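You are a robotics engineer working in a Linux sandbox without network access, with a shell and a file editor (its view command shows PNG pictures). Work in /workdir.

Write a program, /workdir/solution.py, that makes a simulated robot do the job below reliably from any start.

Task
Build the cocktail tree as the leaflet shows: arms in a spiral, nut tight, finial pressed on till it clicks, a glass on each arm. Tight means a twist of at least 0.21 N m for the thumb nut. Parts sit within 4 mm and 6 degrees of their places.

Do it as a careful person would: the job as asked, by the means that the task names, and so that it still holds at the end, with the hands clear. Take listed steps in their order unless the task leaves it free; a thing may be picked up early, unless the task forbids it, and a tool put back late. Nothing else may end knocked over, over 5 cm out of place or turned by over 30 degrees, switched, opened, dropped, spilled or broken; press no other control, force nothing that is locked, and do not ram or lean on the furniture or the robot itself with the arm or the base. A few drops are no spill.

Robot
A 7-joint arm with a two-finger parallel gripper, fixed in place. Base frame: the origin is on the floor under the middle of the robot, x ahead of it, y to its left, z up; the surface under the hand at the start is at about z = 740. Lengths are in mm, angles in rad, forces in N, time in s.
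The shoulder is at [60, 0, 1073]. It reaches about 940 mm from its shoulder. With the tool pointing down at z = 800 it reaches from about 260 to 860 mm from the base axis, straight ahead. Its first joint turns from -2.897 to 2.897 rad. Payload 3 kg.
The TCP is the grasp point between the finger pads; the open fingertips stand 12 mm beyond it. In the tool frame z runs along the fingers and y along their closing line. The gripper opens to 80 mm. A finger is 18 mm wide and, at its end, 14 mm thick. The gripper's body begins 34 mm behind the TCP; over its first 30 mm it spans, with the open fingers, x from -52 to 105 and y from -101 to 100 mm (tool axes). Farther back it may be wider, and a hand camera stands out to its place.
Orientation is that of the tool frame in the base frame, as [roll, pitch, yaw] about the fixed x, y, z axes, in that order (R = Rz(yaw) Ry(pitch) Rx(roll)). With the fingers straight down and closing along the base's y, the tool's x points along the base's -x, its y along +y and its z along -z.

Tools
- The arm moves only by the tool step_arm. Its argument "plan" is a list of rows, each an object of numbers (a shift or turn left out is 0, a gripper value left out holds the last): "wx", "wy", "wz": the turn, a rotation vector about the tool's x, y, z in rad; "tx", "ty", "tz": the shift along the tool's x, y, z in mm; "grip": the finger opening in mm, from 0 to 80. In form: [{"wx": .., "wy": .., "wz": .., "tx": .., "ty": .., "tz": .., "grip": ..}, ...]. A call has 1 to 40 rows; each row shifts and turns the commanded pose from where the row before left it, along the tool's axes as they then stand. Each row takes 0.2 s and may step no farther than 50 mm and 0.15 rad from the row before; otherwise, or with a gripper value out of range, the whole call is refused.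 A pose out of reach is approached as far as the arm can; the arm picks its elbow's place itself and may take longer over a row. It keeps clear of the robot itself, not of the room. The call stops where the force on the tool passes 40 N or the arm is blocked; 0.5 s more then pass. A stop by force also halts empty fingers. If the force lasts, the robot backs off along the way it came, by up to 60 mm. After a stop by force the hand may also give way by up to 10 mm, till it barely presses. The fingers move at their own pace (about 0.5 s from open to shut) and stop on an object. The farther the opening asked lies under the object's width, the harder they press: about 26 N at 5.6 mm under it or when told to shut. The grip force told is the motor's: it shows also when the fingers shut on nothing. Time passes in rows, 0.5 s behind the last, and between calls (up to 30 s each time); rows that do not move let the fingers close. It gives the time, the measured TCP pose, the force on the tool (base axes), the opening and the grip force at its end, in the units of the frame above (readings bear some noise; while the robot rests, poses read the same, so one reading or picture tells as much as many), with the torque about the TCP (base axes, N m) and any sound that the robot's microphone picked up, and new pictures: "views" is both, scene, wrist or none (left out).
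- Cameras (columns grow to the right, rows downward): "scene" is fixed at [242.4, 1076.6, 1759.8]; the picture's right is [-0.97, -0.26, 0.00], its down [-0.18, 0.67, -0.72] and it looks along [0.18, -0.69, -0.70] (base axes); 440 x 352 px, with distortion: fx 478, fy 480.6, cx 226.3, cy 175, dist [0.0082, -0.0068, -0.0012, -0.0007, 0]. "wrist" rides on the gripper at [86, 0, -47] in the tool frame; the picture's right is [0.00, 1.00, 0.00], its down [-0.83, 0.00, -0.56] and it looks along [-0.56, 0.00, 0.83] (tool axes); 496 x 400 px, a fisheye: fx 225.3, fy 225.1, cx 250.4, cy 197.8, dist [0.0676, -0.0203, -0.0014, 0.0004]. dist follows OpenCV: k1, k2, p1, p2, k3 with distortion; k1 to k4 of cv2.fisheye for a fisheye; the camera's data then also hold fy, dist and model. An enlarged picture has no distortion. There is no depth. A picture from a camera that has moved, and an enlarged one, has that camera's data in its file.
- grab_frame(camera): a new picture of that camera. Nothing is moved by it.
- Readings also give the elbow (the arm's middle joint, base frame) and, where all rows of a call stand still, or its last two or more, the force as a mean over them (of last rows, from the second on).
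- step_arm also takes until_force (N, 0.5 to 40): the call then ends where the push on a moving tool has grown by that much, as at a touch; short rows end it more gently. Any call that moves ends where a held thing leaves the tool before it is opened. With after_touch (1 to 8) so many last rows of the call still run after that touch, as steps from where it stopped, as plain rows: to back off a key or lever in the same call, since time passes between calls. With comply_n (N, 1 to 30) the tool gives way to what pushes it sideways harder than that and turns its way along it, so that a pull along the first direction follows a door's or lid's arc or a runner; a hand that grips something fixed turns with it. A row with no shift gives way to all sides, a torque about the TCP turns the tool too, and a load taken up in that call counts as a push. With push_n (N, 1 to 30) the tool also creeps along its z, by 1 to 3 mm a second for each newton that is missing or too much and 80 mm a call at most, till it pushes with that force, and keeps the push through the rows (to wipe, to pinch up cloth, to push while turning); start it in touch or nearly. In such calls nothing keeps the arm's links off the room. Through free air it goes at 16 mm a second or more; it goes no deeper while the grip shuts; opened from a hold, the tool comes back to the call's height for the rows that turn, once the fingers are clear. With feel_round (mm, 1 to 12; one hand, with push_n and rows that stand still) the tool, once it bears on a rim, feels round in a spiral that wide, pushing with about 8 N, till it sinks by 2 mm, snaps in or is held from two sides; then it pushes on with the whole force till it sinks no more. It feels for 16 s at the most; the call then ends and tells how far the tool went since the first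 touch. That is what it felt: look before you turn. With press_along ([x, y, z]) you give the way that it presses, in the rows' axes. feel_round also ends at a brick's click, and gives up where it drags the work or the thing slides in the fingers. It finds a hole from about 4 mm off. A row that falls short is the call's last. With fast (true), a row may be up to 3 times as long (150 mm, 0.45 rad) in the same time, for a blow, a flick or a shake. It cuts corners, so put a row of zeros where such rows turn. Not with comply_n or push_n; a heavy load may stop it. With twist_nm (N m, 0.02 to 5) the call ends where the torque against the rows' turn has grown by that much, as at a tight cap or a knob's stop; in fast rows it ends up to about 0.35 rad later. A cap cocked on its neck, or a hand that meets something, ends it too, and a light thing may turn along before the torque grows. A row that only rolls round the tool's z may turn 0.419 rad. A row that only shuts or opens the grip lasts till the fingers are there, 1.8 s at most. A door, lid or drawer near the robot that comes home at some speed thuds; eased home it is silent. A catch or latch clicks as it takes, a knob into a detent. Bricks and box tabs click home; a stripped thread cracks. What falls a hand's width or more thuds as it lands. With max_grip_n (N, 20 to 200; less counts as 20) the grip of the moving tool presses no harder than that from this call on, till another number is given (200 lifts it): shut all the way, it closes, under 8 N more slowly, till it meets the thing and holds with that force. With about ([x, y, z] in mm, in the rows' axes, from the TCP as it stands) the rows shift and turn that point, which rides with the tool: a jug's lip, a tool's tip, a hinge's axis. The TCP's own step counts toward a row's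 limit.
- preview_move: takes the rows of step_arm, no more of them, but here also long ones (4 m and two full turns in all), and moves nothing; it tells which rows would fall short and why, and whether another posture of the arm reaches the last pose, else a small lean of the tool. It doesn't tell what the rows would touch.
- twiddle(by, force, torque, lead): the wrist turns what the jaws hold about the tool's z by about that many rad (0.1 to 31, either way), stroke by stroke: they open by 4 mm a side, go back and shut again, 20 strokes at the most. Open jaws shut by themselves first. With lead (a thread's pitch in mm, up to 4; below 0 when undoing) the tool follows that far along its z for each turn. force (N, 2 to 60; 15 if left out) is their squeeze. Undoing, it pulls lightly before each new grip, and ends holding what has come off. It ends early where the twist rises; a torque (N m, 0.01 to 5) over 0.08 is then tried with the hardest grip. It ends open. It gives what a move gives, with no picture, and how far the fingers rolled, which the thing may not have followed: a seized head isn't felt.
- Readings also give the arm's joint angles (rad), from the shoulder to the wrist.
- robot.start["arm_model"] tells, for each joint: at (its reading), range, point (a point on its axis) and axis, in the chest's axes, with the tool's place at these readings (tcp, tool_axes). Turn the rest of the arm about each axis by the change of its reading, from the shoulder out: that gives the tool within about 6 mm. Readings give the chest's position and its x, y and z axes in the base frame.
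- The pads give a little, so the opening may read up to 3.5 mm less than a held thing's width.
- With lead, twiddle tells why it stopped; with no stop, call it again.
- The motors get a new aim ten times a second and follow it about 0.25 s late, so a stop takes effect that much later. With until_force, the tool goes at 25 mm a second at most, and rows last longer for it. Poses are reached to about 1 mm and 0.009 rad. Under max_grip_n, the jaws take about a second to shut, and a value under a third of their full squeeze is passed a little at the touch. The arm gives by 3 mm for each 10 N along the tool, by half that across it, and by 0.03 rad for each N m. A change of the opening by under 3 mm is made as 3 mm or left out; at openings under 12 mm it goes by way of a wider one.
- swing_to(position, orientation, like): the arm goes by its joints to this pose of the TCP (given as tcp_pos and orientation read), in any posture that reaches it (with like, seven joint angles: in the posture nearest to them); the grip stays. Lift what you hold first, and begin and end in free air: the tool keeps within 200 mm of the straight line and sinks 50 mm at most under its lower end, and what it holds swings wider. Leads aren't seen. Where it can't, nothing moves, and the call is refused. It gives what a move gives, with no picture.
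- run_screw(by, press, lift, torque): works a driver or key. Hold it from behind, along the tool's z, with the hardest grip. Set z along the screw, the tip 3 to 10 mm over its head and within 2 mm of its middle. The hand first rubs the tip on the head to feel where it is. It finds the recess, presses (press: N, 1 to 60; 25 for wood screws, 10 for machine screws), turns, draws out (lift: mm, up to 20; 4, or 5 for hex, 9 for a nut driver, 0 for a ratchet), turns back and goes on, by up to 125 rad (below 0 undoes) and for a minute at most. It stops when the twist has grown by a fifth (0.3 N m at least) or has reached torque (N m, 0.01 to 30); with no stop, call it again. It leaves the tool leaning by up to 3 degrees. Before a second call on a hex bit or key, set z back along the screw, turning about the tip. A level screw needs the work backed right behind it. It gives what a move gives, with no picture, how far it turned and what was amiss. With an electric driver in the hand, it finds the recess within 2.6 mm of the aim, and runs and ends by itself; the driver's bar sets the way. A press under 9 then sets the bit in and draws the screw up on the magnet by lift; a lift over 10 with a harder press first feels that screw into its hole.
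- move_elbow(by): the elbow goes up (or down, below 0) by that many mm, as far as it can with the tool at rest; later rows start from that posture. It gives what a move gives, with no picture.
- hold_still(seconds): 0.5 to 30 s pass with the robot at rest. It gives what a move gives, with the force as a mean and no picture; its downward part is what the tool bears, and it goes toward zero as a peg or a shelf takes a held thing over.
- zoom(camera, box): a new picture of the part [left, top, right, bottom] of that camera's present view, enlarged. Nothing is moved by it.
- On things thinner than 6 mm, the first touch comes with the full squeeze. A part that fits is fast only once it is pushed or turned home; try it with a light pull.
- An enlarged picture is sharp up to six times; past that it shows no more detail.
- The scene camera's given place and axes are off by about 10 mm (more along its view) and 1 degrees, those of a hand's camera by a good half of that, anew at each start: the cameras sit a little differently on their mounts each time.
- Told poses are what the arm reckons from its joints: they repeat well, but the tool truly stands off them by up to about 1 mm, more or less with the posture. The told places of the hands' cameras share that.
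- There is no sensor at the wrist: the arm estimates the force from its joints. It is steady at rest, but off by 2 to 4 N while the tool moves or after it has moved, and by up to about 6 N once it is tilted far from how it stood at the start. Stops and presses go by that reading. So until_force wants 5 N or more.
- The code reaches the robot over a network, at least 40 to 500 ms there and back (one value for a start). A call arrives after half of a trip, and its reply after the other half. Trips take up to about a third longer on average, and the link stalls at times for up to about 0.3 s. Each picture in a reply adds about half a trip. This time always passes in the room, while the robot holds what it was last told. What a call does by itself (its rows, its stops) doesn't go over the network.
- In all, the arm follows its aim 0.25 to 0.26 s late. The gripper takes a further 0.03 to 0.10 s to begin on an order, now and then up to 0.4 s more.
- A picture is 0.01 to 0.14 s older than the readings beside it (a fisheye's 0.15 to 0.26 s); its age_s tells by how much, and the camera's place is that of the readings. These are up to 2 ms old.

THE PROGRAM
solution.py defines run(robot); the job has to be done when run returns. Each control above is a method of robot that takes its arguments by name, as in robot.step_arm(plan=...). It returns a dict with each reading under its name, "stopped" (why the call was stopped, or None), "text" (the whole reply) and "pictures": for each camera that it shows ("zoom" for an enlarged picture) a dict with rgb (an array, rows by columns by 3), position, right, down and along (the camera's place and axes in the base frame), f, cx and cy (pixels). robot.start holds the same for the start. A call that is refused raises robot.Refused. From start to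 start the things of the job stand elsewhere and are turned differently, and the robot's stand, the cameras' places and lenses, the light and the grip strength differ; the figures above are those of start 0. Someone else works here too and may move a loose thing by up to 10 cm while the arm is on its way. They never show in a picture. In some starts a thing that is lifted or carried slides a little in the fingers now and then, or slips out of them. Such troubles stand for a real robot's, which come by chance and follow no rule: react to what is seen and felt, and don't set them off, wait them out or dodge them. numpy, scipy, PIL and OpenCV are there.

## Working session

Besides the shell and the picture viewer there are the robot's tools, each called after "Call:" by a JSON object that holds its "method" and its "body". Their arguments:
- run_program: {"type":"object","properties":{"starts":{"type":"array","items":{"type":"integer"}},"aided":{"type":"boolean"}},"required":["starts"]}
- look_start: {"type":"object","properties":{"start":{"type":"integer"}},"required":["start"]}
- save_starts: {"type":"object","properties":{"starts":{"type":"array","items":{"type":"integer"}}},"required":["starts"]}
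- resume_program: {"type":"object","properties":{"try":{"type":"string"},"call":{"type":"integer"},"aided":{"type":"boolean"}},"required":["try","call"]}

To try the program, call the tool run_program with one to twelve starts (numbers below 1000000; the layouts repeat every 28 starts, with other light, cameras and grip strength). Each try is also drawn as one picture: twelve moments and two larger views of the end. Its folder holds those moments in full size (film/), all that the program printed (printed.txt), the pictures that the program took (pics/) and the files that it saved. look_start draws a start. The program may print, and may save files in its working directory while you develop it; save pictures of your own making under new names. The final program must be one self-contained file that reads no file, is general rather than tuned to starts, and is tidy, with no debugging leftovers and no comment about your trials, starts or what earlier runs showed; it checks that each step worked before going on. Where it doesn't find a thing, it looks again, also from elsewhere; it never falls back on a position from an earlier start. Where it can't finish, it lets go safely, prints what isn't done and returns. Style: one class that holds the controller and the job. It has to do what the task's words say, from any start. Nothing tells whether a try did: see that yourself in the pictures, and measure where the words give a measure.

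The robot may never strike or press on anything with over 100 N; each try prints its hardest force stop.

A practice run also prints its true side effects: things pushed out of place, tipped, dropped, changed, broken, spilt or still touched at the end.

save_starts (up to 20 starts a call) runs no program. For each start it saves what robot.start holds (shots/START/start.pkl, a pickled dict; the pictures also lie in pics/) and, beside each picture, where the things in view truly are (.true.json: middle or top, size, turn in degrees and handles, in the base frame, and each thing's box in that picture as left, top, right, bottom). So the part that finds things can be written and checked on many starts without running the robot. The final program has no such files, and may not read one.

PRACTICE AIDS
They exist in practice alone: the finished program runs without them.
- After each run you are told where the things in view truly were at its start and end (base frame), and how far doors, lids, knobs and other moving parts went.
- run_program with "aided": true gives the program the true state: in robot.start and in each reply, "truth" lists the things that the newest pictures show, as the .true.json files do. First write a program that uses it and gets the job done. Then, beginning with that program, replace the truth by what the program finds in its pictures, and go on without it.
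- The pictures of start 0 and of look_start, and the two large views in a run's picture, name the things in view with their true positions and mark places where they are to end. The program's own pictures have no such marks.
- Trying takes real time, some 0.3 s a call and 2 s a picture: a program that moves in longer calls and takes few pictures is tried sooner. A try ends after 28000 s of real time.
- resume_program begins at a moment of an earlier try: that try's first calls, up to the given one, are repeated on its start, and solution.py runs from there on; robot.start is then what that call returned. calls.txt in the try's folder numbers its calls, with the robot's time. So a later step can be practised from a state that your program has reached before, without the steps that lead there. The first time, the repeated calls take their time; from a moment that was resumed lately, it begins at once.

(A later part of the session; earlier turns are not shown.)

Call:
{"method": "run_program", "body": {"starts": [2824,2825,2826,2827,2828,2829,2830,2831,2832,2833,2834,2835]}}

```text
start 2824: the program ran to its end; ended at 846 s after 474 calls; force stops 0; side effects: none; picture: runs/050_start2824/film.png
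truly, at the start (base frame, mm): tree arm middle [116.0, 775.0, 746.0], turned 108.0 degrees; banded shooter glass middle [455.0, 27.0, 768.0], turned 91.0 degrees; tree spacer middle [531.0, 148.0, 747.0], turned 42.0 degrees; tree arm middle [147.0, 572.0, 746.0], turned -80.0 degrees; banded shooter glass middle [544.0, -5.0, 768.0], turned -47.0 degrees; tree spacer middle [253.0, 288.0, 747.0], turned 140.0 degrees; tree arm middle [239.0, 438.0, 746.0], turned -8.0 degrees; banded shooter glass middle [749.0, 207.0, 768.0], turned 25.0 degrees; tree spacer middle [336.0, 165.0, 747.0], turned 174.0 degrees; tree arm middle [288.0, 795.0, 746.0], turned 46.0 degrees; banded shooter glass middle [371.0, 252.0, 768.0], turned 113.0 degrees; tree spacer middle [296.0, 231.0, 747.0], turned 167.0 degrees; tree arm middle [269.0, 679.0, 746.0], turned 26.0 degrees; banded shooter glass middle [484.0, 238.0, 768.0], turned -31.0 degrees; tree spacer middle [661.0, 201.0, 747.0], turned 161.0 degrees; tree arm middle [304.0, 593.0, 746.0], turned 58.0 degrees
truly, at the end (base frame, mm): tree arm middle [376.0, 393.0, 906.0], turned 179.0 degrees; banded shooter glass middle [473.0, 470.0, 879.0], turned 1.0 degrees; tree spacer middle [427.0, 392.0, 867.0], turned -31.0 degrees; tree arm middle [477.0, 392.0, 828.0], turned 0.0 degrees; banded shooter glass middle [336.0, 394.0, 931.0], turned -17.0 degrees; tree spacer middle [427.0, 392.0, 789.0], turned -171.0 degrees; tree arm middle [401.0, 348.0, 776.0], turned -120.0 degrees; banded shooter glass middle [383.0, 471.0, 905.0], turned -125.0 degrees; tree spacer middle [427.0, 392.0, 841.0], turned 9.0 degrees; tree arm middle [402.0, 436.0, 880.0], turned 119.0 degrees; banded shooter glass middle [381.0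, 315.0, 801.0], turned 98.0 degrees; tree spacer middle [426.0, 392.0, 815.0], turned 155.0 degrees; tree arm middle [452.0, 436.0, 854.0], turned 59.0 degrees; banded shooter glass middle [471.0, 314.0, 827.0], turned -46.0 degrees; tree spacer middle [427.0, 392.0, 893.0], turned -169.0 degrees; tree arm middle [452.0, 348.0, 802.0], turned -60.0 degrees
Setback: the fingers missed the arm.
The cocktail tree is built.

start 2825: the program ran to its end; ended at 936 s after 496 calls; force stops 0; side effects: none; picture: runs/050_start2825/film.png
truly, at the start (base frame, mm): tree arm middle [100.0, 696.0, 746.0], turned 87.0 degrees; banded shooter glass middle [638.0, 31.0, 768.0], turned -96.0 degrees; tree spacer middle [602.0, -122.0, 747.0], turned 131.0 degrees; tree arm middle [273.0, 343.0, 746.0], turned -61.0 degrees; banded shooter glass middle [510.0, 4.0, 768.0], turned -3.0 degrees; tree spacer middle [642.0, 171.0, 747.0], turned 36.0 degrees; tree arm middle [199.0, 511.0, 746.0], turned -142.0 degrees; banded shooter glass middle [735.0, -76.0, 768.0], turned -22.0 degrees; tree spacer middle [319.0, 208.0, 747.0], turned -63.0 degrees; tree arm middle [280.0, 772.0, 746.0], turned -85.0 degrees; banded shooter glass middle [476.0, 124.0, 768.0], turned -79.0 degrees; tree spacer middle [539.0, 173.0, 747.0], turned 77.0 degrees; tree arm middle [406.0, 706.0, 746.0], turned 21.0 degrees; banded shooter glass middle [387.0, 156.0, 768.0], turned 126.0 degrees; tree spacer middle [492.0, -88.0, 747.0], turned 110.0 degrees; tree arm middle [388.0, 566.0, 746.0], turned 63.0 degrees
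truly, at the end (base frame, mm): tree arm middle [402.0, 386.0, 880.0], turned 119.0 degrees; banded shooter glass middle [383.0, 420.0, 905.0], turned 40.0 degrees; tree spacer middle [427.0, 342.0, 893.0], turned -158.0 degrees; tree arm middle [402.0, 298.0, 776.0], turned -120.0 degrees; banded shooter glass middle [517.0, 341.0, 853.0], turned -18.0 degrees; tree spacer middle [427.0, 342.0, 841.0], turned 152.0 degrees; tree arm middle [477.0, 342.0, 828.0], turned 0.0 degrees; banded shooter glass middle [336.0, 344.0, 931.0], turned -22.0 degrees; tree spacer middle [427.0, 342.0, 789.0], turned -21.0 degrees; tree arm middle [452.0, 386.0, 854.0], turned 59.0 degrees; banded shooter glass middle [474.0, 264.0, 827.0], turned 102.0 degrees; tree spacer middle [427.0, 342.0, 815.0], turned -61.0 degrees; tree arm middle [376.0, 342.0, 906.0], turned 179.0 degrees; banded shooter glass middle [383.0, 263.0, 801.0], turned 111.0 degrees; tree spacer middle [427.0, 342.0, 867.0], turned 29.0 degrees; tree arm middle [453.0, 299.0, 802.0], turned -60.0 degrees
Setback: the fingers missed the arm.
The cocktail tree is built.

start 2826: the program ran to its end; ended at 896 s after 487 calls; force stops 0; side effects: none; picture: runs/050_start2826/film.png
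truly, at the start (base frame, mm): tree arm middle [713.0, -27.0, 746.0], turned -36.0 degrees; banded shooter glass middle [274.0, -426.0, 768.0], turned 70.0 degrees; tree spacer middle [247.0, -250.0, 747.0], turned -49.0 degrees; tree arm middle [669.0, -141.0, 746.0], turned -26.0 degrees; banded shooter glass middle [154.0, -605.0, 768.0], turned -93.0 degrees; tree spacer middle [40.0, -373.0, 747.0], turned -85.0 degrees; tree arm middle [521.0, -164.0, 746.0], turned -6.0 degrees; banded shooter glass middle [283.0, -325.0, 768.0], turned 121.0 degrees; tree spacer middle [129.0, -265.0, 747.0], turned 25.0 degrees; tree arm middle [866.0, -66.0, 746.0], turned -89.0 degrees; banded shooter glass middle [14.0, -469.0, 768.0], turned -129.0 degrees; tree spacer middle [103.0, -319.0, 747.0], turned -166.0 degrees; tree arm middle [847.0, -237.0, 746.0], turned 33.0 degrees; tree spacer middle [181.0, -274.0, 747.0], turned 5.0 degrees; tree arm middle [617.0, -300.0, 746.0], turned 97.0 degrees; banded shooter glass middle [226.0, -611.0, 768.0], turned -106.0 degrees
truly, at the end (base frame, mm): tree arm middle [486.0, -353.0, 854.0], turned -31.0 degrees; banded shooter glass middle [363.0, -372.0, 827.0], turned 85.0 degrees; tree spacer middle [442.0, -327.0, 789.0], turned -63.0 degrees; tree arm middle [441.0, -377.0, 828.0], turned -91.0 degrees; banded shooter glass middle [519.0, -373.0, 879.0], turned -3.0 degrees; tree spacer middle [442.0, -327.0, 893.0], turned -39.0 degrees; tree arm middle [398.0, -302.0, 776.0], turned 150.0 degrees; banded shooter glass middle [365.0, -281.0, 801.0], turned 76.0 degrees; tree spacer middle [442.0, -327.0, 841.0], turned -121.0 degrees; tree arm middle [443.0, -276.0, 906.0], turned 89.0 degrees; banded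 shooter glass middle [521.0, -283.0, 905.0], turned 35.0 degrees; tree spacer middle [442.0, -327.0, 867.0], turned 108.0 degrees; tree arm middle [486.0, -303.0, 880.0], turned 28.0 degrees; banded shooter glass middle [444.0, -236.0, 931.0], turned 113.0 degrees; tree spacer middle [442.0, -327.0, 815.0], turned -5.0 degrees; tree arm middle [398.0, -352.0, 802.0], turned -151.0 degrees
Setback: the spacer is not where it seemed.
The cocktail tree is built.

start 2827: the program ran to its end; ended at 1286 s after 672 calls; force stops 0; side effects: none; picture: runs/050_start2827/film.png
truly, at the start (base frame, mm): tree arm middle [431.0, 529.0, 746.0], turned -144.0 degrees; banded shooter glass middle [460.0, 184.0, 768.0], turned 55.0 degrees; tree spacer middle [374.0, 123.0, 747.0], turned 97.0 degrees; tree arm middle [456.0, 360.0, 746.0], turned -7.0 degrees; banded shooter glass middle [425.0, -228.0, 768.0], turned -115.0 degrees; tree spacer middle [407.0, -113.0, 747.0], turned -164.0 degrees; tree arm middle [331.0, 199.0, 746.0], turned -106.0 degrees; banded shooter glass middle [323.0, -466.0, 768.0], turned -118.0 degrees; tree spacer middle [263.0, -303.0, 747.0], turned 93.0 degrees; tree arm middle [527.0, 454.0, 746.0], turned -27.0 degrees; banded shooter glass middle [584.0, -380.0, 768.0], turned 8.0 degrees; tree spacer middle [375.0, -345.0, 747.0], turned 124.0 degrees; tree arm middle [660.0, 302.0, 746.0], turned -6.0 degrees; banded shooter glass middle [251.0, -218.0, 768.0], turned 38.0 degrees; tree spacer middle [267.0, -116.0, 747.0], turned -161.0 degrees; tree arm middle [578.0, 149.0, 746.0], turned 4.0 degrees
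truly, at the end (base frame, mm): tree arm middle [522.0, 23.0, 854.0], turned 14.0 degrees; banded shooter glass middle [498.0, 97.0, 905.0], turned -157.0 degrees; tree spacer middle [473.0, 10.0, 893.0], turned 47.0 degrees; tree arm middle [487.0, 59.0, 880.0], turned 73.0 degrees; banded shooter glass middle [387.0, -13.0, 801.0], turned -101.0 degrees; tree spacer middle [473.0, 11.0, 789.0], turned 136.0 degrees; tree arm middle [438.0, 47.0, 906.0], turned 134.0 degrees; banded shooter glass middle [410.0, 76.0, 931.0], turned -88.0 degrees; tree spacer middle [473.0, 11.0, 841.0], turned -12.0 degrees; tree arm middle [508.0, -25.0, 828.0], turned -46.0 degrees; banded shooter glass middle [560.0, 33.0, 879.0], turned 68.0 degrees; tree spacer middle [473.0, 11.0, 815.0], turned -175.0 degrees; tree arm middle [460.0, -38.0, 802.0], turned -105.0 degrees; banded shooter glass middle [449.0, -76.0, 827.0], turned 52.0 degrees; tree spacer middle [473.0, 11.0, 867.0], turned -175.0 degrees; tree arm middle [424.0, -2.0, 776.0], turned -165.0 degrees
Setback: the fingers missed the arm.
Setback: the arm slipped out of the fingers.
Setback: the arm slipped out of the fingers.
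Setback: the arm slipped out of the fingers.
Setback: the fingers met something on their way in.
Setback: the fingers met something on their way in.
Setback: the fingers met something on their way in.
Setback: the fingers met something on their way in.
The cocktail tree is built.

start 2828: the program ran to its end; ended at 906 s after 500 calls; force stops 0; side effects: none; picture: runs/050_start2828/film.png
truly, at the start (base frame, mm): tree arm middle [506.0, 488.0, 746.0], turned -107.0 degrees; banded shooter glass middle [408.0, -235.0, 768.0], turned 66.0 degrees; tree spacer middle [352.0, -143.0, 747.0], turned -42.0 degrees; tree arm middle [495.0, 315.0, 746.0], turned -116.0 degrees; banded shooter glass middle [646.0, -388.0, 768.0], turned -94.0 degrees; tree spacer middle [307.0, -76.0, 747.0], turned 42.0 degrees; tree arm middle [384.0, 92.0, 746.0], turned -125.0 degrees; banded shooter glass middle [384.0, -351.0, 768.0], turned 40.0 degrees; tree spacer middle [331.0, -35.0, 747.0], turned 144.0 degrees; tree arm middle [655.0, 409.0, 746.0], turned -37.0 degrees; banded shooter glass middle [539.0, -375.0, 768.0], turned 145.0 degrees; tree spacer middle [516.0, -447.0, 747.0], turned 134.0 degrees; tree arm middle [746.0, 256.0, 746.0], turned 17.0 degrees; banded shooter glass middle [643.0, -539.0, 768.0], turned -81.0 degrees; tree spacer middle [573.0, -313.0, 747.0], turned 126.0 degrees; tree arm middle [655.0, 105.0, 746.0], turned 52.0 degrees
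truly, at the end (base frame, mm): tree arm middle [473.0, 12.0, 905.0], turned 133.0 degrees; banded shooter glass middle [421.0, -48.0, 801.0], turned 6.0 degrees; tree spacer middle [508.0, -24.0, 815.0], turned -121.0 degrees; tree arm middle [544.0, -61.0, 828.0], turned -46.0 degrees; banded shooter glass middle [572.0, -89.0, 853.0], turned -65.0 degrees; tree spacer middle [508.0, -24.0, 841.0], turned -115.0 degrees; tree arm middle [460.0, -38.0, 776.0], turned -165.0 degrees; banded shooter glass middle [484.0, -113.0, 827.0], turned 55.0 degrees; tree arm middle [523.0, 24.0, 880.0], turned 73.0 degrees; banded shooter glass middle [596.0, -3.0, 879.0], turned -80.0 degrees; tree spacer middle [508.0, -24.0, 867.0], turned 37.0 degrees; tree arm middle [557.0, -12.0, 854.0], turned 14.0 degrees; banded shooter glass middle [447.0, 41.0, 931.0], turned -66.0 degrees; tree spacer middle [508.0, -25.0, 892.0], turned 31.0 degrees; tree arm middle [495.0, -73.0, 802.0], turned -105.0 degrees; banded shooter glass middle [535.0, 62.0, 905.0], turned 74.0 degrees
Setback: the arm slipped out of the fingers.
The cocktail tree is built.

start 2829: the program ran to its end; ended at 942 s after 486 calls; force stops 0; side effects: none; picture: runs/050_start2829/film.png
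truly, at the start (base frame, mm): tree arm middle [103.0, 677.0, 746.0], turned -120.0 degrees; banded shooter glass middle [586.0, 174.0, 768.0], turned 108.0 degrees; tree spacer middle [483.0, 76.0, 747.0], turned 26.0 degrees; tree arm middle [225.0, 385.0, 746.0], turned 8.0 degrees; banded shooter glass middle [570.0, 88.0, 768.0], turned 24.0 degrees; tree spacer middle [507.0, 217.0, 747.0], turned -118.0 degrees; tree arm middle [343.0, 495.0, 746.0], turned 17.0 degrees; banded shooter glass middle [823.0, 198.0, 768.0], turned -6.0 degrees; tree spacer middle [266.0, 252.0, 747.0], turned -24.0 degrees; tree arm middle [280.0, 841.0, 746.0], turned 158.0 degrees; banded shooter glass middle [675.0, 2.0, 768.0], turned 122.0 degrees; tree spacer middle [531.0, -114.0, 747.0], turned 178.0 degrees; tree arm middle [307.0, 623.0, 746.0], turned 108.0 degrees; banded shooter glass middle [687.0, 141.0, 768.0], turned 170.0 degrees; tree spacer middle [490.0, 15.0, 747.0], turned 74.0 degrees; tree arm middle [421.0, 618.0, 746.0], turned 95.0 degrees
truly, at the end (base frame, mm): tree arm middle [452.0, 386.0, 854.0], turned 60.0 degrees; banded shooter glass middle [382.0, 264.0, 801.0], turned 2.0 degrees; tree spacer middle [427.0, 343.0, 841.0], turned 53.0 degrees; tree arm middle [402.0, 298.0, 776.0], turned -120.0 degrees; banded shooter glass middle [472.0, 264.0, 827.0], turned 174.0 degrees; tree spacer middle [427.0, 342.0, 789.0], turned 165.0 degrees; tree arm middle [452.0, 298.0, 802.0], turned -60.0 degrees; banded shooter glass middle [337.0, 342.0, 931.0], turned -35.0 degrees; tree spacer middle [427.0, 342.0, 815.0], turned -22.0 degrees; tree arm middle [376.0, 342.0, 906.0], turned 180.0 degrees; banded shooter glass middle [383.0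, 422.0, 905.0], turned -73.0 degrees; tree spacer middle [427.0, 342.0, 893.0], turned -80.0 degrees; tree arm middle [477.0, 342.0, 828.0], turned 0.0 degrees; banded shooter glass middle [517.0, 342.0, 853.0], turned -176.0 degrees; tree spacer middle [427.0, 342.0, 867.0], turned 86.0 degrees; tree arm middle [402.0, 386.0, 880.0], turned 119.0 degrees
Setback: the fingers missed the arm.
The cocktail tree is built.

start 2830: the program ran to its end; ended at 851 s after 453 calls; force stops 0; side effects: none; picture: runs/050_start2830/film.png
truly, at the start (base frame, mm): tree arm middle [530.0, 480.0, 746.0], turned -15.0 degrees; banded shooter glass middle [603.0, -254.0, 768.0], turned 72.0 degrees; tree spacer middle [519.0, -314.0, 747.0], turned -63.0 degrees; tree arm middle [458.0, 348.0, 746.0], turned 8.0 degrees; banded shooter glass middle [549.0, -149.0, 768.0], turned 34.0 degrees; tree spacer middle [337.0, -178.0, 747.0], turned 40.0 degrees; tree arm middle [403.0, 217.0, 746.0], turned -61.0 degrees; banded shooter glass middle [471.0, -269.0, 768.0], turned 145.0 degrees; tree spacer middle [350.0, -111.0, 747.0], turned -159.0 degrees; tree arm middle [681.0, 555.0, 746.0], turned 104.0 degrees; banded shooter glass middle [709.0, -369.0, 768.0], turned -120.0 degrees; tree spacer middle [436.0, -322.0, 747.0], turned 36.0 degrees; tree arm middle [660.0, 388.0, 746.0], turned -22.0 degrees; banded shooter glass middle [335.0, -337.0, 768.0], turned 154.0 degrees; tree spacer middle [395.0, 2.0, 747.0], turned 55.0 degrees; tree arm middle [607.0, 234.0, 746.0], turned 127.0 degrees
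truly, at the end (base frame, mm): tree arm middle [558.0, 130.0, 880.0], turned 74.0 degrees; banded shooter glass middle [607.0, 18.0, 853.0], turned 102.0 degrees; tree spacer middle [544.0, 82.0, 867.0], turned 141.0 degrees; tree arm middle [579.0, 46.0, 828.0], turned -45.0 degrees; banded shooter glass middle [521.0, -6.0, 827.0], turned -11.0 degrees; tree spacer middle [544.0, 82.0, 841.0], turned -88.0 degrees; tree arm middle [495.0, 68.0, 776.0], turned -165.0 degrees; banded shooter glass middle [632.0, 104.0, 879.0], turned -125.0 degrees; tree spacer middle [544.0, 82.0, 815.0], turned 137.0 degrees; tree arm middle [508.0, 118.0, 906.0], turned 134.0 degrees; banded shooter glass middle [481.0, 146.0, 931.0], turned -180.0 degrees; tree spacer middle [544.0, 81.0, 893.0], turned 4.0 degrees; tree arm middle [593.0, 94.0, 854.0], turned 14.0 degrees; banded shooter glass middle [569.0, 168.0, 905.0], turned -115.0 degrees; tree spacer middle [544.0, 81.0, 789.0], turned -121.0 degrees; tree arm middle [531.0, 33.0, 802.0], turned -105.0 degrees
Setback: the fingers missed the arm.
The cocktail tree is built.

start 2831: the program ran to its end; ended at 938 s after 493 calls; force stops 0; side effects: none; picture: runs/050_start2831/film.png
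truly, at the start (base frame, mm): tree arm middle [854.0, 47.0, 746.0], turned -10.0 degrees; banded shooter glass middle [342.0, -307.0, 768.0], turned 28.0 degrees; tree spacer middle [255.0, -265.0, 747.0], turned 170.0 degrees; tree arm middle [761.0, -133.0, 746.0], turned 74.0 degrees; banded shooter glass middle [348.0, -518.0, 768.0], turned 70.0 degrees; tree spacer middle [84.0, -371.0, 747.0], turned -133.0 degrees; tree arm middle [666.0, -72.0, 746.0], turned 94.0 degrees; banded shooter glass middle [356.0, -636.0, 768.0], turned 65.0 degrees; tree spacer middle [286.0, -188.0, 747.0], turned -76.0 degrees; tree arm middle [884.0, -169.0, 746.0], turned -20.0 degrees; banded shooter glass middle [194.0, -622.0, 768.0], turned 56.0 degrees; tree spacer middle [448.0, -109.0, 747.0], turned -20.0 degrees; tree arm middle [549.0, -102.0, 746.0], turned 71.0 degrees; banded shooter glass middle [311.0, -409.0, 768.0], turned 93.0 degrees; tree spacer middle [38.0, -338.0, 747.0], turned 170.0 degrees; tree arm middle [817.0, -296.0, 746.0], turned 23.0 degrees
truly, at the end (base frame, mm): tree arm middle [542.0, -226.0, 906.0], turned 90.0 degrees; banded shooter glass middle [342.0, -307.0, 768.0], turned 28.0 degrees; tree spacer middle [542.0, -276.0, 841.0], turned -164.0 degrees; tree arm middle [542.0, -327.0, 828.0], turned -90.0 degrees; banded shooter glass middle [348.0, -518.0, 768.0], turned 70.0 degrees; tree spacer middle [542.0, -277.0, 867.0], turned 85.0 degrees; tree arm middle [499.0, -302.0, 802.0], turned -150.0 degrees; banded shooter glass middle [356.0, -636.0, 768.0], turned 65.0 degrees; tree spacer middle [542.0, -277.0, 815.0], turned -91.0 degrees; tree arm middle [586.0, -252.0, 880.0], turned 29.0 degrees; banded shooter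 glass middle [194.0, -622.0, 768.0], turned 56.0 degrees; tree spacer middle [543.0, -277.0, 789.0], turned 75.0 degrees; tree arm middle [498.0, -252.0, 776.0], turned 150.0 degrees; banded shooter glass middle [311.0, -409.0, 768.0], turned 93.0 degrees; tree spacer middle [542.0, -277.0, 893.0], turned -87.0 degrees; tree arm middle [586.0, -302.0, 854.0], turned -30.0 degrees
Setback: the spacer is not where it seemed.
Setback: the arm slipped out of the fingers.
Setback: the finial slipped out of the fingers.
Setback: the finial does not click.
Setback: the finial does not click.
Setback: the finial does not click.
Setback: the finial does not click.
Setback: the finial does not click.
Setback: the finial does not click.
Setback: the finial does not click.
Setback: the finial does not click.
Setback: the finial does not click.
Setback: the finial does not click.
Setback: the finial does not click.
Setback: the finial does not click.
Setback: the finial does not click.
Stopped, as the finial does not click. Not done: finial, glass 1, glass 2, glass 3, glass 4, glass 5, glass 6.

start 2832: the program ran to its end; ended at 1065 s after 478 calls; force stops 0; side effects: none; picture: runs/050_start2832/film.png
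truly, at the start (base frame, mm): tree arm middle [103.0, 707.0, 746.0], turned 50.0 degrees; banded shooter glass middle [531.0, -25.0, 768.0], turned -177.0 degrees; tree spacer middle [455.0, 214.0, 747.0], turned 29.0 degrees; tree arm middle [161.0, 552.0, 746.0], turned 36.0 degrees; banded shooter glass middle [321.0, 139.0, 768.0], turned 38.0 degrees; tree spacer middle [294.0, 360.0, 747.0], turned 2.0 degrees; tree arm middle [227.0, 434.0, 746.0], turned -5.0 degrees; banded shooter glass middle [773.0, 199.0, 768.0], turned -52.0 degrees; tree spacer middle [530.0, 156.0, 747.0], turned 105.0 degrees; tree arm middle [307.0, 758.0, 746.0], turned 49.0 degrees; banded shooter glass middle [592.0, 58.0, 768.0], turned 12.0 degrees; tree spacer middle [600.0, -51.0, 747.0], turned -115.0 degrees; tree arm middle [303.0, 612.0, 746.0], turned 59.0 degrees; banded shooter glass middle [471.0, 145.0, 768.0], turned 176.0 degrees; tree spacer middle [528.0, 103.0, 747.0], turned -128.0 degrees; tree arm middle [401.0, 536.0, 746.0], turned 58.0 degrees
truly, at the end (base frame, mm): tree arm middle [402.0, 386.0, 880.0], turned 119.0 degrees; banded shooter glass middle [383.0, 422.0, 905.0], turned -12.0 degrees; tree spacer middle [427.0, 342.0, 789.0], turned -88.0 degrees; tree arm middle [453.0, 386.0, 854.0], turned 59.0 degrees; banded shooter glass middle [472.0, 264.0, 827.0], turned 23.0 degrees; tree spacer middle [427.0, 342.0, 815.0], turned -74.0 degrees; tree arm middle [452.0, 298.0, 802.0], turned -60.0 degrees; banded shooter glass middle [474.0, 420.0, 879.0], turned 23.0 degrees; tree spacer middle [427.0, 342.0, 867.0], turned 178.0 degrees; tree arm middle [376.0, 343.0, 905.0], turned 179.0 degrees; banded shooter glass middle [518.0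, 342.0, 853.0], turned 27.0 degrees; tree spacer middle [427.0, 343.0, 841.0], turned 166.0 degrees; tree arm middle [477.0, 342.0, 828.0], turned -1.0 degrees; banded shooter glass middle [382.0, 263.0, 801.0], turned 176.0 degrees; tree spacer middle [427.0, 342.0, 893.0], turned -10.0 degrees; tree arm middle [402.0, 298.0, 776.0], turned -120.0 degrees
The cocktail tree is built.

start 2833: the program ran to its end; ended at 979 s after 479 calls; force stops 0; side effects: none; picture: runs/050_start2833/film.png
truly, at the start (base frame, mm): tree arm middle [69.0, 767.0, 746.0], turned 155.0 degrees; banded shooter glass middle [631.0, 268.0, 768.0], turned -31.0 degrees; tree spacer middle [452.0, 318.0, 747.0], turned -150.0 degrees; tree arm middle [153.0, 648.0, 746.0], turned 10.0 degrees; banded shooter glass middle [551.0, 257.0, 768.0], turned 7.0 degrees; tree spacer middle [487.0, 98.0, 747.0], turned 175.0 degrees; tree arm middle [243.0, 461.0, 746.0], turned -42.0 degrees; banded shooter glass middle [567.0, -60.0, 768.0], turned -146.0 degrees; tree spacer middle [398.0, 136.0, 747.0], turned -68.0 degrees; tree arm middle [273.0, 840.0, 746.0], turned -172.0 degrees; banded shooter glass middle [356.0, 311.0, 768.0], turned 86.0 degrees; tree spacer middle [571.0, 63.0, 747.0], turned -8.0 degrees; tree arm middle [309.0, 736.0, 746.0], turned 32.0 degrees; banded shooter glass middle [714.0, 299.0, 768.0], turned 135.0 degrees; tree spacer middle [439.0, 49.0, 747.0], turned 53.0 degrees; tree arm middle [415.0, 603.0, 746.0], turned 5.0 degrees
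truly, at the end (base frame, mm): tree arm middle [376.0, 443.0, 906.0], turned 179.0 degrees; banded shooter glass middle [516.0, 441.0, 853.0], turned 74.0 degrees; tree spacer middle [426.0, 442.0, 789.0], turned -69.0 degrees; tree arm middle [477.0, 441.0, 828.0], turned -1.0 degrees; banded shooter glass middle [472.0, 364.0, 827.0], turned 97.0 degrees; tree spacer middle [427.0, 442.0, 841.0], turned 46.0 degrees; tree arm middle [402.0, 398.0, 776.0], turned -120.0 degrees; banded shooter glass middle [337.0, 443.0, 931.0], turned -102.0 degrees; tree spacer middle [427.0, 442.0, 815.0], turned -137.0 degrees; tree arm middle [403.0, 486.0, 880.0], turned 118.0 degrees; banded shooter glass middle [382.0, 364.0, 801.0], turned 71.0 degrees; tree spacer middle [427.0, 442.0, 893.0], turned 100.0 degrees; tree arm middle [452.0, 486.0, 854.0], turned 59.0 degrees; banded shooter glass middle [383.0, 521.0, 905.0], turned 0.0 degrees; tree spacer middle [427.0, 442.0, 867.0], turned -93.0 degrees; tree arm middle [452.0, 398.0, 802.0], turned -60.0 degrees
The cocktail tree is built.

start 2834: the program ran to its end; ended at 970 s after 476 calls; force stops 0; side effects: none; picture: runs/050_start2834/film.png
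truly, at the start (base frame, mm): tree arm middle [519.0, 402.0, 746.0], turned -152.0 degrees; banded shooter glass middle [350.0, -74.0, 768.0], turned 62.0 degrees; tree spacer middle [496.0, 176.0, 747.0], turned -36.0 degrees; tree arm middle [390.0, 293.0, 746.0], turned -73.0 degrees; banded shooter glass middle [344.0, -364.0, 768.0], turned 40.0 degrees; tree spacer middle [260.0, -155.0, 747.0], turned 109.0 degrees; tree arm middle [330.0, 155.0, 746.0], turned 91.0 degrees; banded shooter glass middle [636.0, -349.0, 768.0], turned -122.0 degrees; tree spacer middle [396.0, -181.0, 747.0], turned -52.0 degrees; tree arm middle [709.0, 455.0, 746.0], turned 156.0 degrees; banded shooter glass middle [438.0, -413.0, 768.0], turned 87.0 degrees; tree spacer middle [203.0, -339.0, 747.0], turned 177.0 degrees; tree arm middle [690.0, 302.0, 746.0], turned 154.0 degrees; banded shooter glass middle [550.0, -304.0, 768.0], turned -136.0 degrees; tree spacer middle [275.0, -478.0, 747.0], turned -116.0 degrees; tree arm middle [562.0, 229.0, 746.0], turned -21.0 degrees
truly, at the end (base frame, mm): tree arm middle [487.0, 59.0, 879.0], turned 73.0 degrees; banded shooter glass middle [387.0, -14.0, 801.0], turned 47.0 degrees; tree spacer middle [473.0, 11.0, 789.0], turned -64.0 degrees; tree arm middle [508.0, -26.0, 828.0], turned -46.0 degrees; banded shooter glass middle [499.0, 97.0, 905.0], turned -65.0 degrees; tree spacer middle [473.0, 11.0, 841.0], turned 6.0 degrees; tree arm middle [424.0, -2.0, 776.0], turned -165.0 degrees; banded shooter glass middle [561.0, 32.0, 879.0], turned -2.0 degrees; tree spacer middle [474.0, 11.0, 815.0], turned -128.0 degrees; tree arm middle [438.0, 47.0, 905.0], turned 133.0 degrees; banded shooter glass middle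 [412.0, 77.0, 931.0], turned 102.0 degrees; tree spacer middle [473.0, 11.0, 867.0], turned 57.0 degrees; tree arm middle [522.0, 23.0, 854.0], turned 14.0 degrees; banded shooter glass middle [535.0, -54.0, 853.0], turned -61.0 degrees; tree spacer middle [473.0, 10.0, 892.0], turned -27.0 degrees; tree arm middle [460.0, -38.0, 802.0], turned -105.0 degrees
Setback: the fingers missed the arm.
The cocktail tree is built.

start 2835: the program ran to its end; ended at 1073 s after 487 calls; force stops 1, the hardest at 40 N; side effects: none; picture: runs/050_start2835/film.png
truly, at the start (base frame, mm): tree arm middle [510.0, 414.0, 746.0], turned 3.0 degrees; banded shooter glass middle [348.0, -150.0, 768.0], turned 130.0 degrees; tree spacer middle [376.0, -90.0, 747.0], turned 76.0 degrees; tree arm middle [425.0, 329.0, 746.0], turned -1.0 degrees; banded shooter glass middle [255.0, -238.0, 768.0], turned 87.0 degrees; tree spacer middle [437.0, -374.0, 747.0], turned 56.0 degrees; tree arm middle [408.0, 268.0, 746.0], turned -20.0 degrees; banded shooter glass middle [437.0, -281.0, 768.0], turned -127.0 degrees; tree spacer middle [337.0, 64.0, 747.0], turned 44.0 degrees; tree arm middle [570.0, 171.0, 746.0], turned 151.0 degrees; banded shooter glass middle [507.0, -225.0, 768.0], turned -98.0 degrees; tree spacer middle [318.0, -447.0, 747.0], turned -133.0 degrees; tree arm middle [364.0, 173.0, 746.0], turned -36.0 degrees; banded shooter glass middle [368.0, -233.0, 768.0], turned 74.0 degrees; tree spacer middle [230.0, -388.0, 747.0], turned 153.0 degrees; tree arm middle [678.0, 260.0, 746.0], turned 50.0 degrees
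truly, at the end (base frame, mm): tree arm middle [437.0, 47.0, 906.0], turned 134.0 degrees; banded shooter glass middle [387.0, -13.0, 801.0], turned -81.0 degrees; tree spacer middle [473.0, 10.0, 867.0], turned -148.0 degrees; tree arm middle [487.0, 59.0, 880.0], turned 74.0 degrees; banded shooter glass middle [498.0, 98.0, 905.0], turned -108.0 degrees; tree spacer middle [473.0, 10.0, 815.0], turned 12.0 degrees; tree arm middle [509.0, -25.0, 828.0], turned -45.0 degrees; banded shooter glass middle [561.0, 33.0, 879.0], turned -67.0 degrees; tree spacer middle [473.0, 10.0, 789.0], turned -30.0 degrees; tree arm middle [460.0, -38.0, 802.0], turned -105.0 degrees; banded shooter glass middle [451.0, -77.0, 827.0], turned 67.0 degrees; tree spacer middle [472.0, 10.0, 893.0], turned -60.0 degrees; tree arm middle [424.0, -2.0, 776.0], turned -165.0 degrees; banded shooter glass middle [536.0, -54.0, 853.0], turned 59.0 degrees; tree spacer middle [473.0, 11.0, 841.0], turned 35.0 degrees; tree arm middle [522.0, 24.0, 854.0], turned 14.0 degrees
Setback: the fingers met something on their way in.
The cocktail tree is built.
```

```bash
cd /workdir; ls; cmp solution.py dev/final_c.py && echo same; wc solution.py src/*; ls runs | tail -15; cat runs/050_start2831/printed.txt | head -40; tail -60 runs/050_start2831/calls.txt | cut -c1-220
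```

```text
dev
mont.py
pics
runs
shots
solution.py
src
start0
t.py
v
same
  1798  11215  93130 solution.py
   189   1120   8746 src/a_geom.py
   339   2336  18231 src/b_fit.py
   234   1711  12930 src/c_map.py
   139    968   6783 src/d_room.py
   893   5080  46436 src/e_ctl.py
  3592  22430 186256 total
047_start2813
048_start2813
049_start2813
050_start2824
050_start2825
050_start2826
050_start2827
050_start2828
050_start2829
050_start2830
050_start2831
050_start2832
050_start2833
050_start2834
050_start2835
Setback: the spacer is not where it seemed.
Setback: the arm slipped out of the fingers.
Setback: the finial slipped out of the fingers.
Setback: the finial does not click.
Setback: the finial does not click.
Setback: the finial does not click.
Setback: the finial does not click.
Setback: the finial does not click.
Setback: the finial does not click.
Setback: the finial does not click.
Setback: the finial does not click.
Setback: the finial does not click.
Setback: the finial does not click.
Setback: the finial does not click.
Setback: the finial does not click.
Setback: the finial does not click.
Stopped, as the finial does not click. Not done: finial, glass 1, glass 2, glass 3, glass 4, glass 5, glass 6.
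434 870.7 s grab_frame
435 871.6 s zoom
436 873.0 s step_arm
437 874.4 s step_arm
438 875.2 s step_arm
439 876.1 s step_arm
440 877.9 s step_arm
441 879.0 s step_arm
442 879.9 s step_arm
443 880.0 s grab_frame
444 880.9 s zoom
445 882.3 s step_arm
446 883.7 s step_arm
447 885.9 s step_arm
448 886.9 s step_arm
449 887.8 s step_arm
450 887.9 s grab_frame
451 888.9 s zoom
452 890.2 s step_arm
453 891.6 s step_arm
454 893.5 s step_arm
455 894.5 s step_arm
456 895.4 s step_arm
457 895.6 s grab_frame
458 896.5 s zoom
459 897.9 s step_arm
460 899.2 s step_arm
461 901.1 s step_arm
462 902.1 s step_arm
463 903.0 s step_arm
464 903.1 s grab_frame
465 904.0 s zoom
466 905.4 s step_arm
467 906.8 s step_arm
468 908.9 s step_arm
469 910.0 s step_arm
470 910.9 s step_arm
471 911.0 s grab_frame
472 912.0 s zoom
473 913.3 s step_arm
474 914.7 s step_arm
475 917.0 s step_arm
476 918.0 s step_arm
477 918.9 s step_arm
478 919.1 s grab_frame
479 920.0 s zoom
480 921.4 s step_arm
481 922.8 s step_arm
482 925.0 s step_arm
483 926.0 s step_arm
484 926.9 s step_arm
485 927.0 s grab_frame
486 928.0 s zoom
487 929.4 s step_arm
488 930.8 s step_arm
489 933.0 s step_arm
490 934.1 s step_arm
491 934.9 s step_arm
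492 935.1 s grab_frame
493 938.0 s step_arm
```

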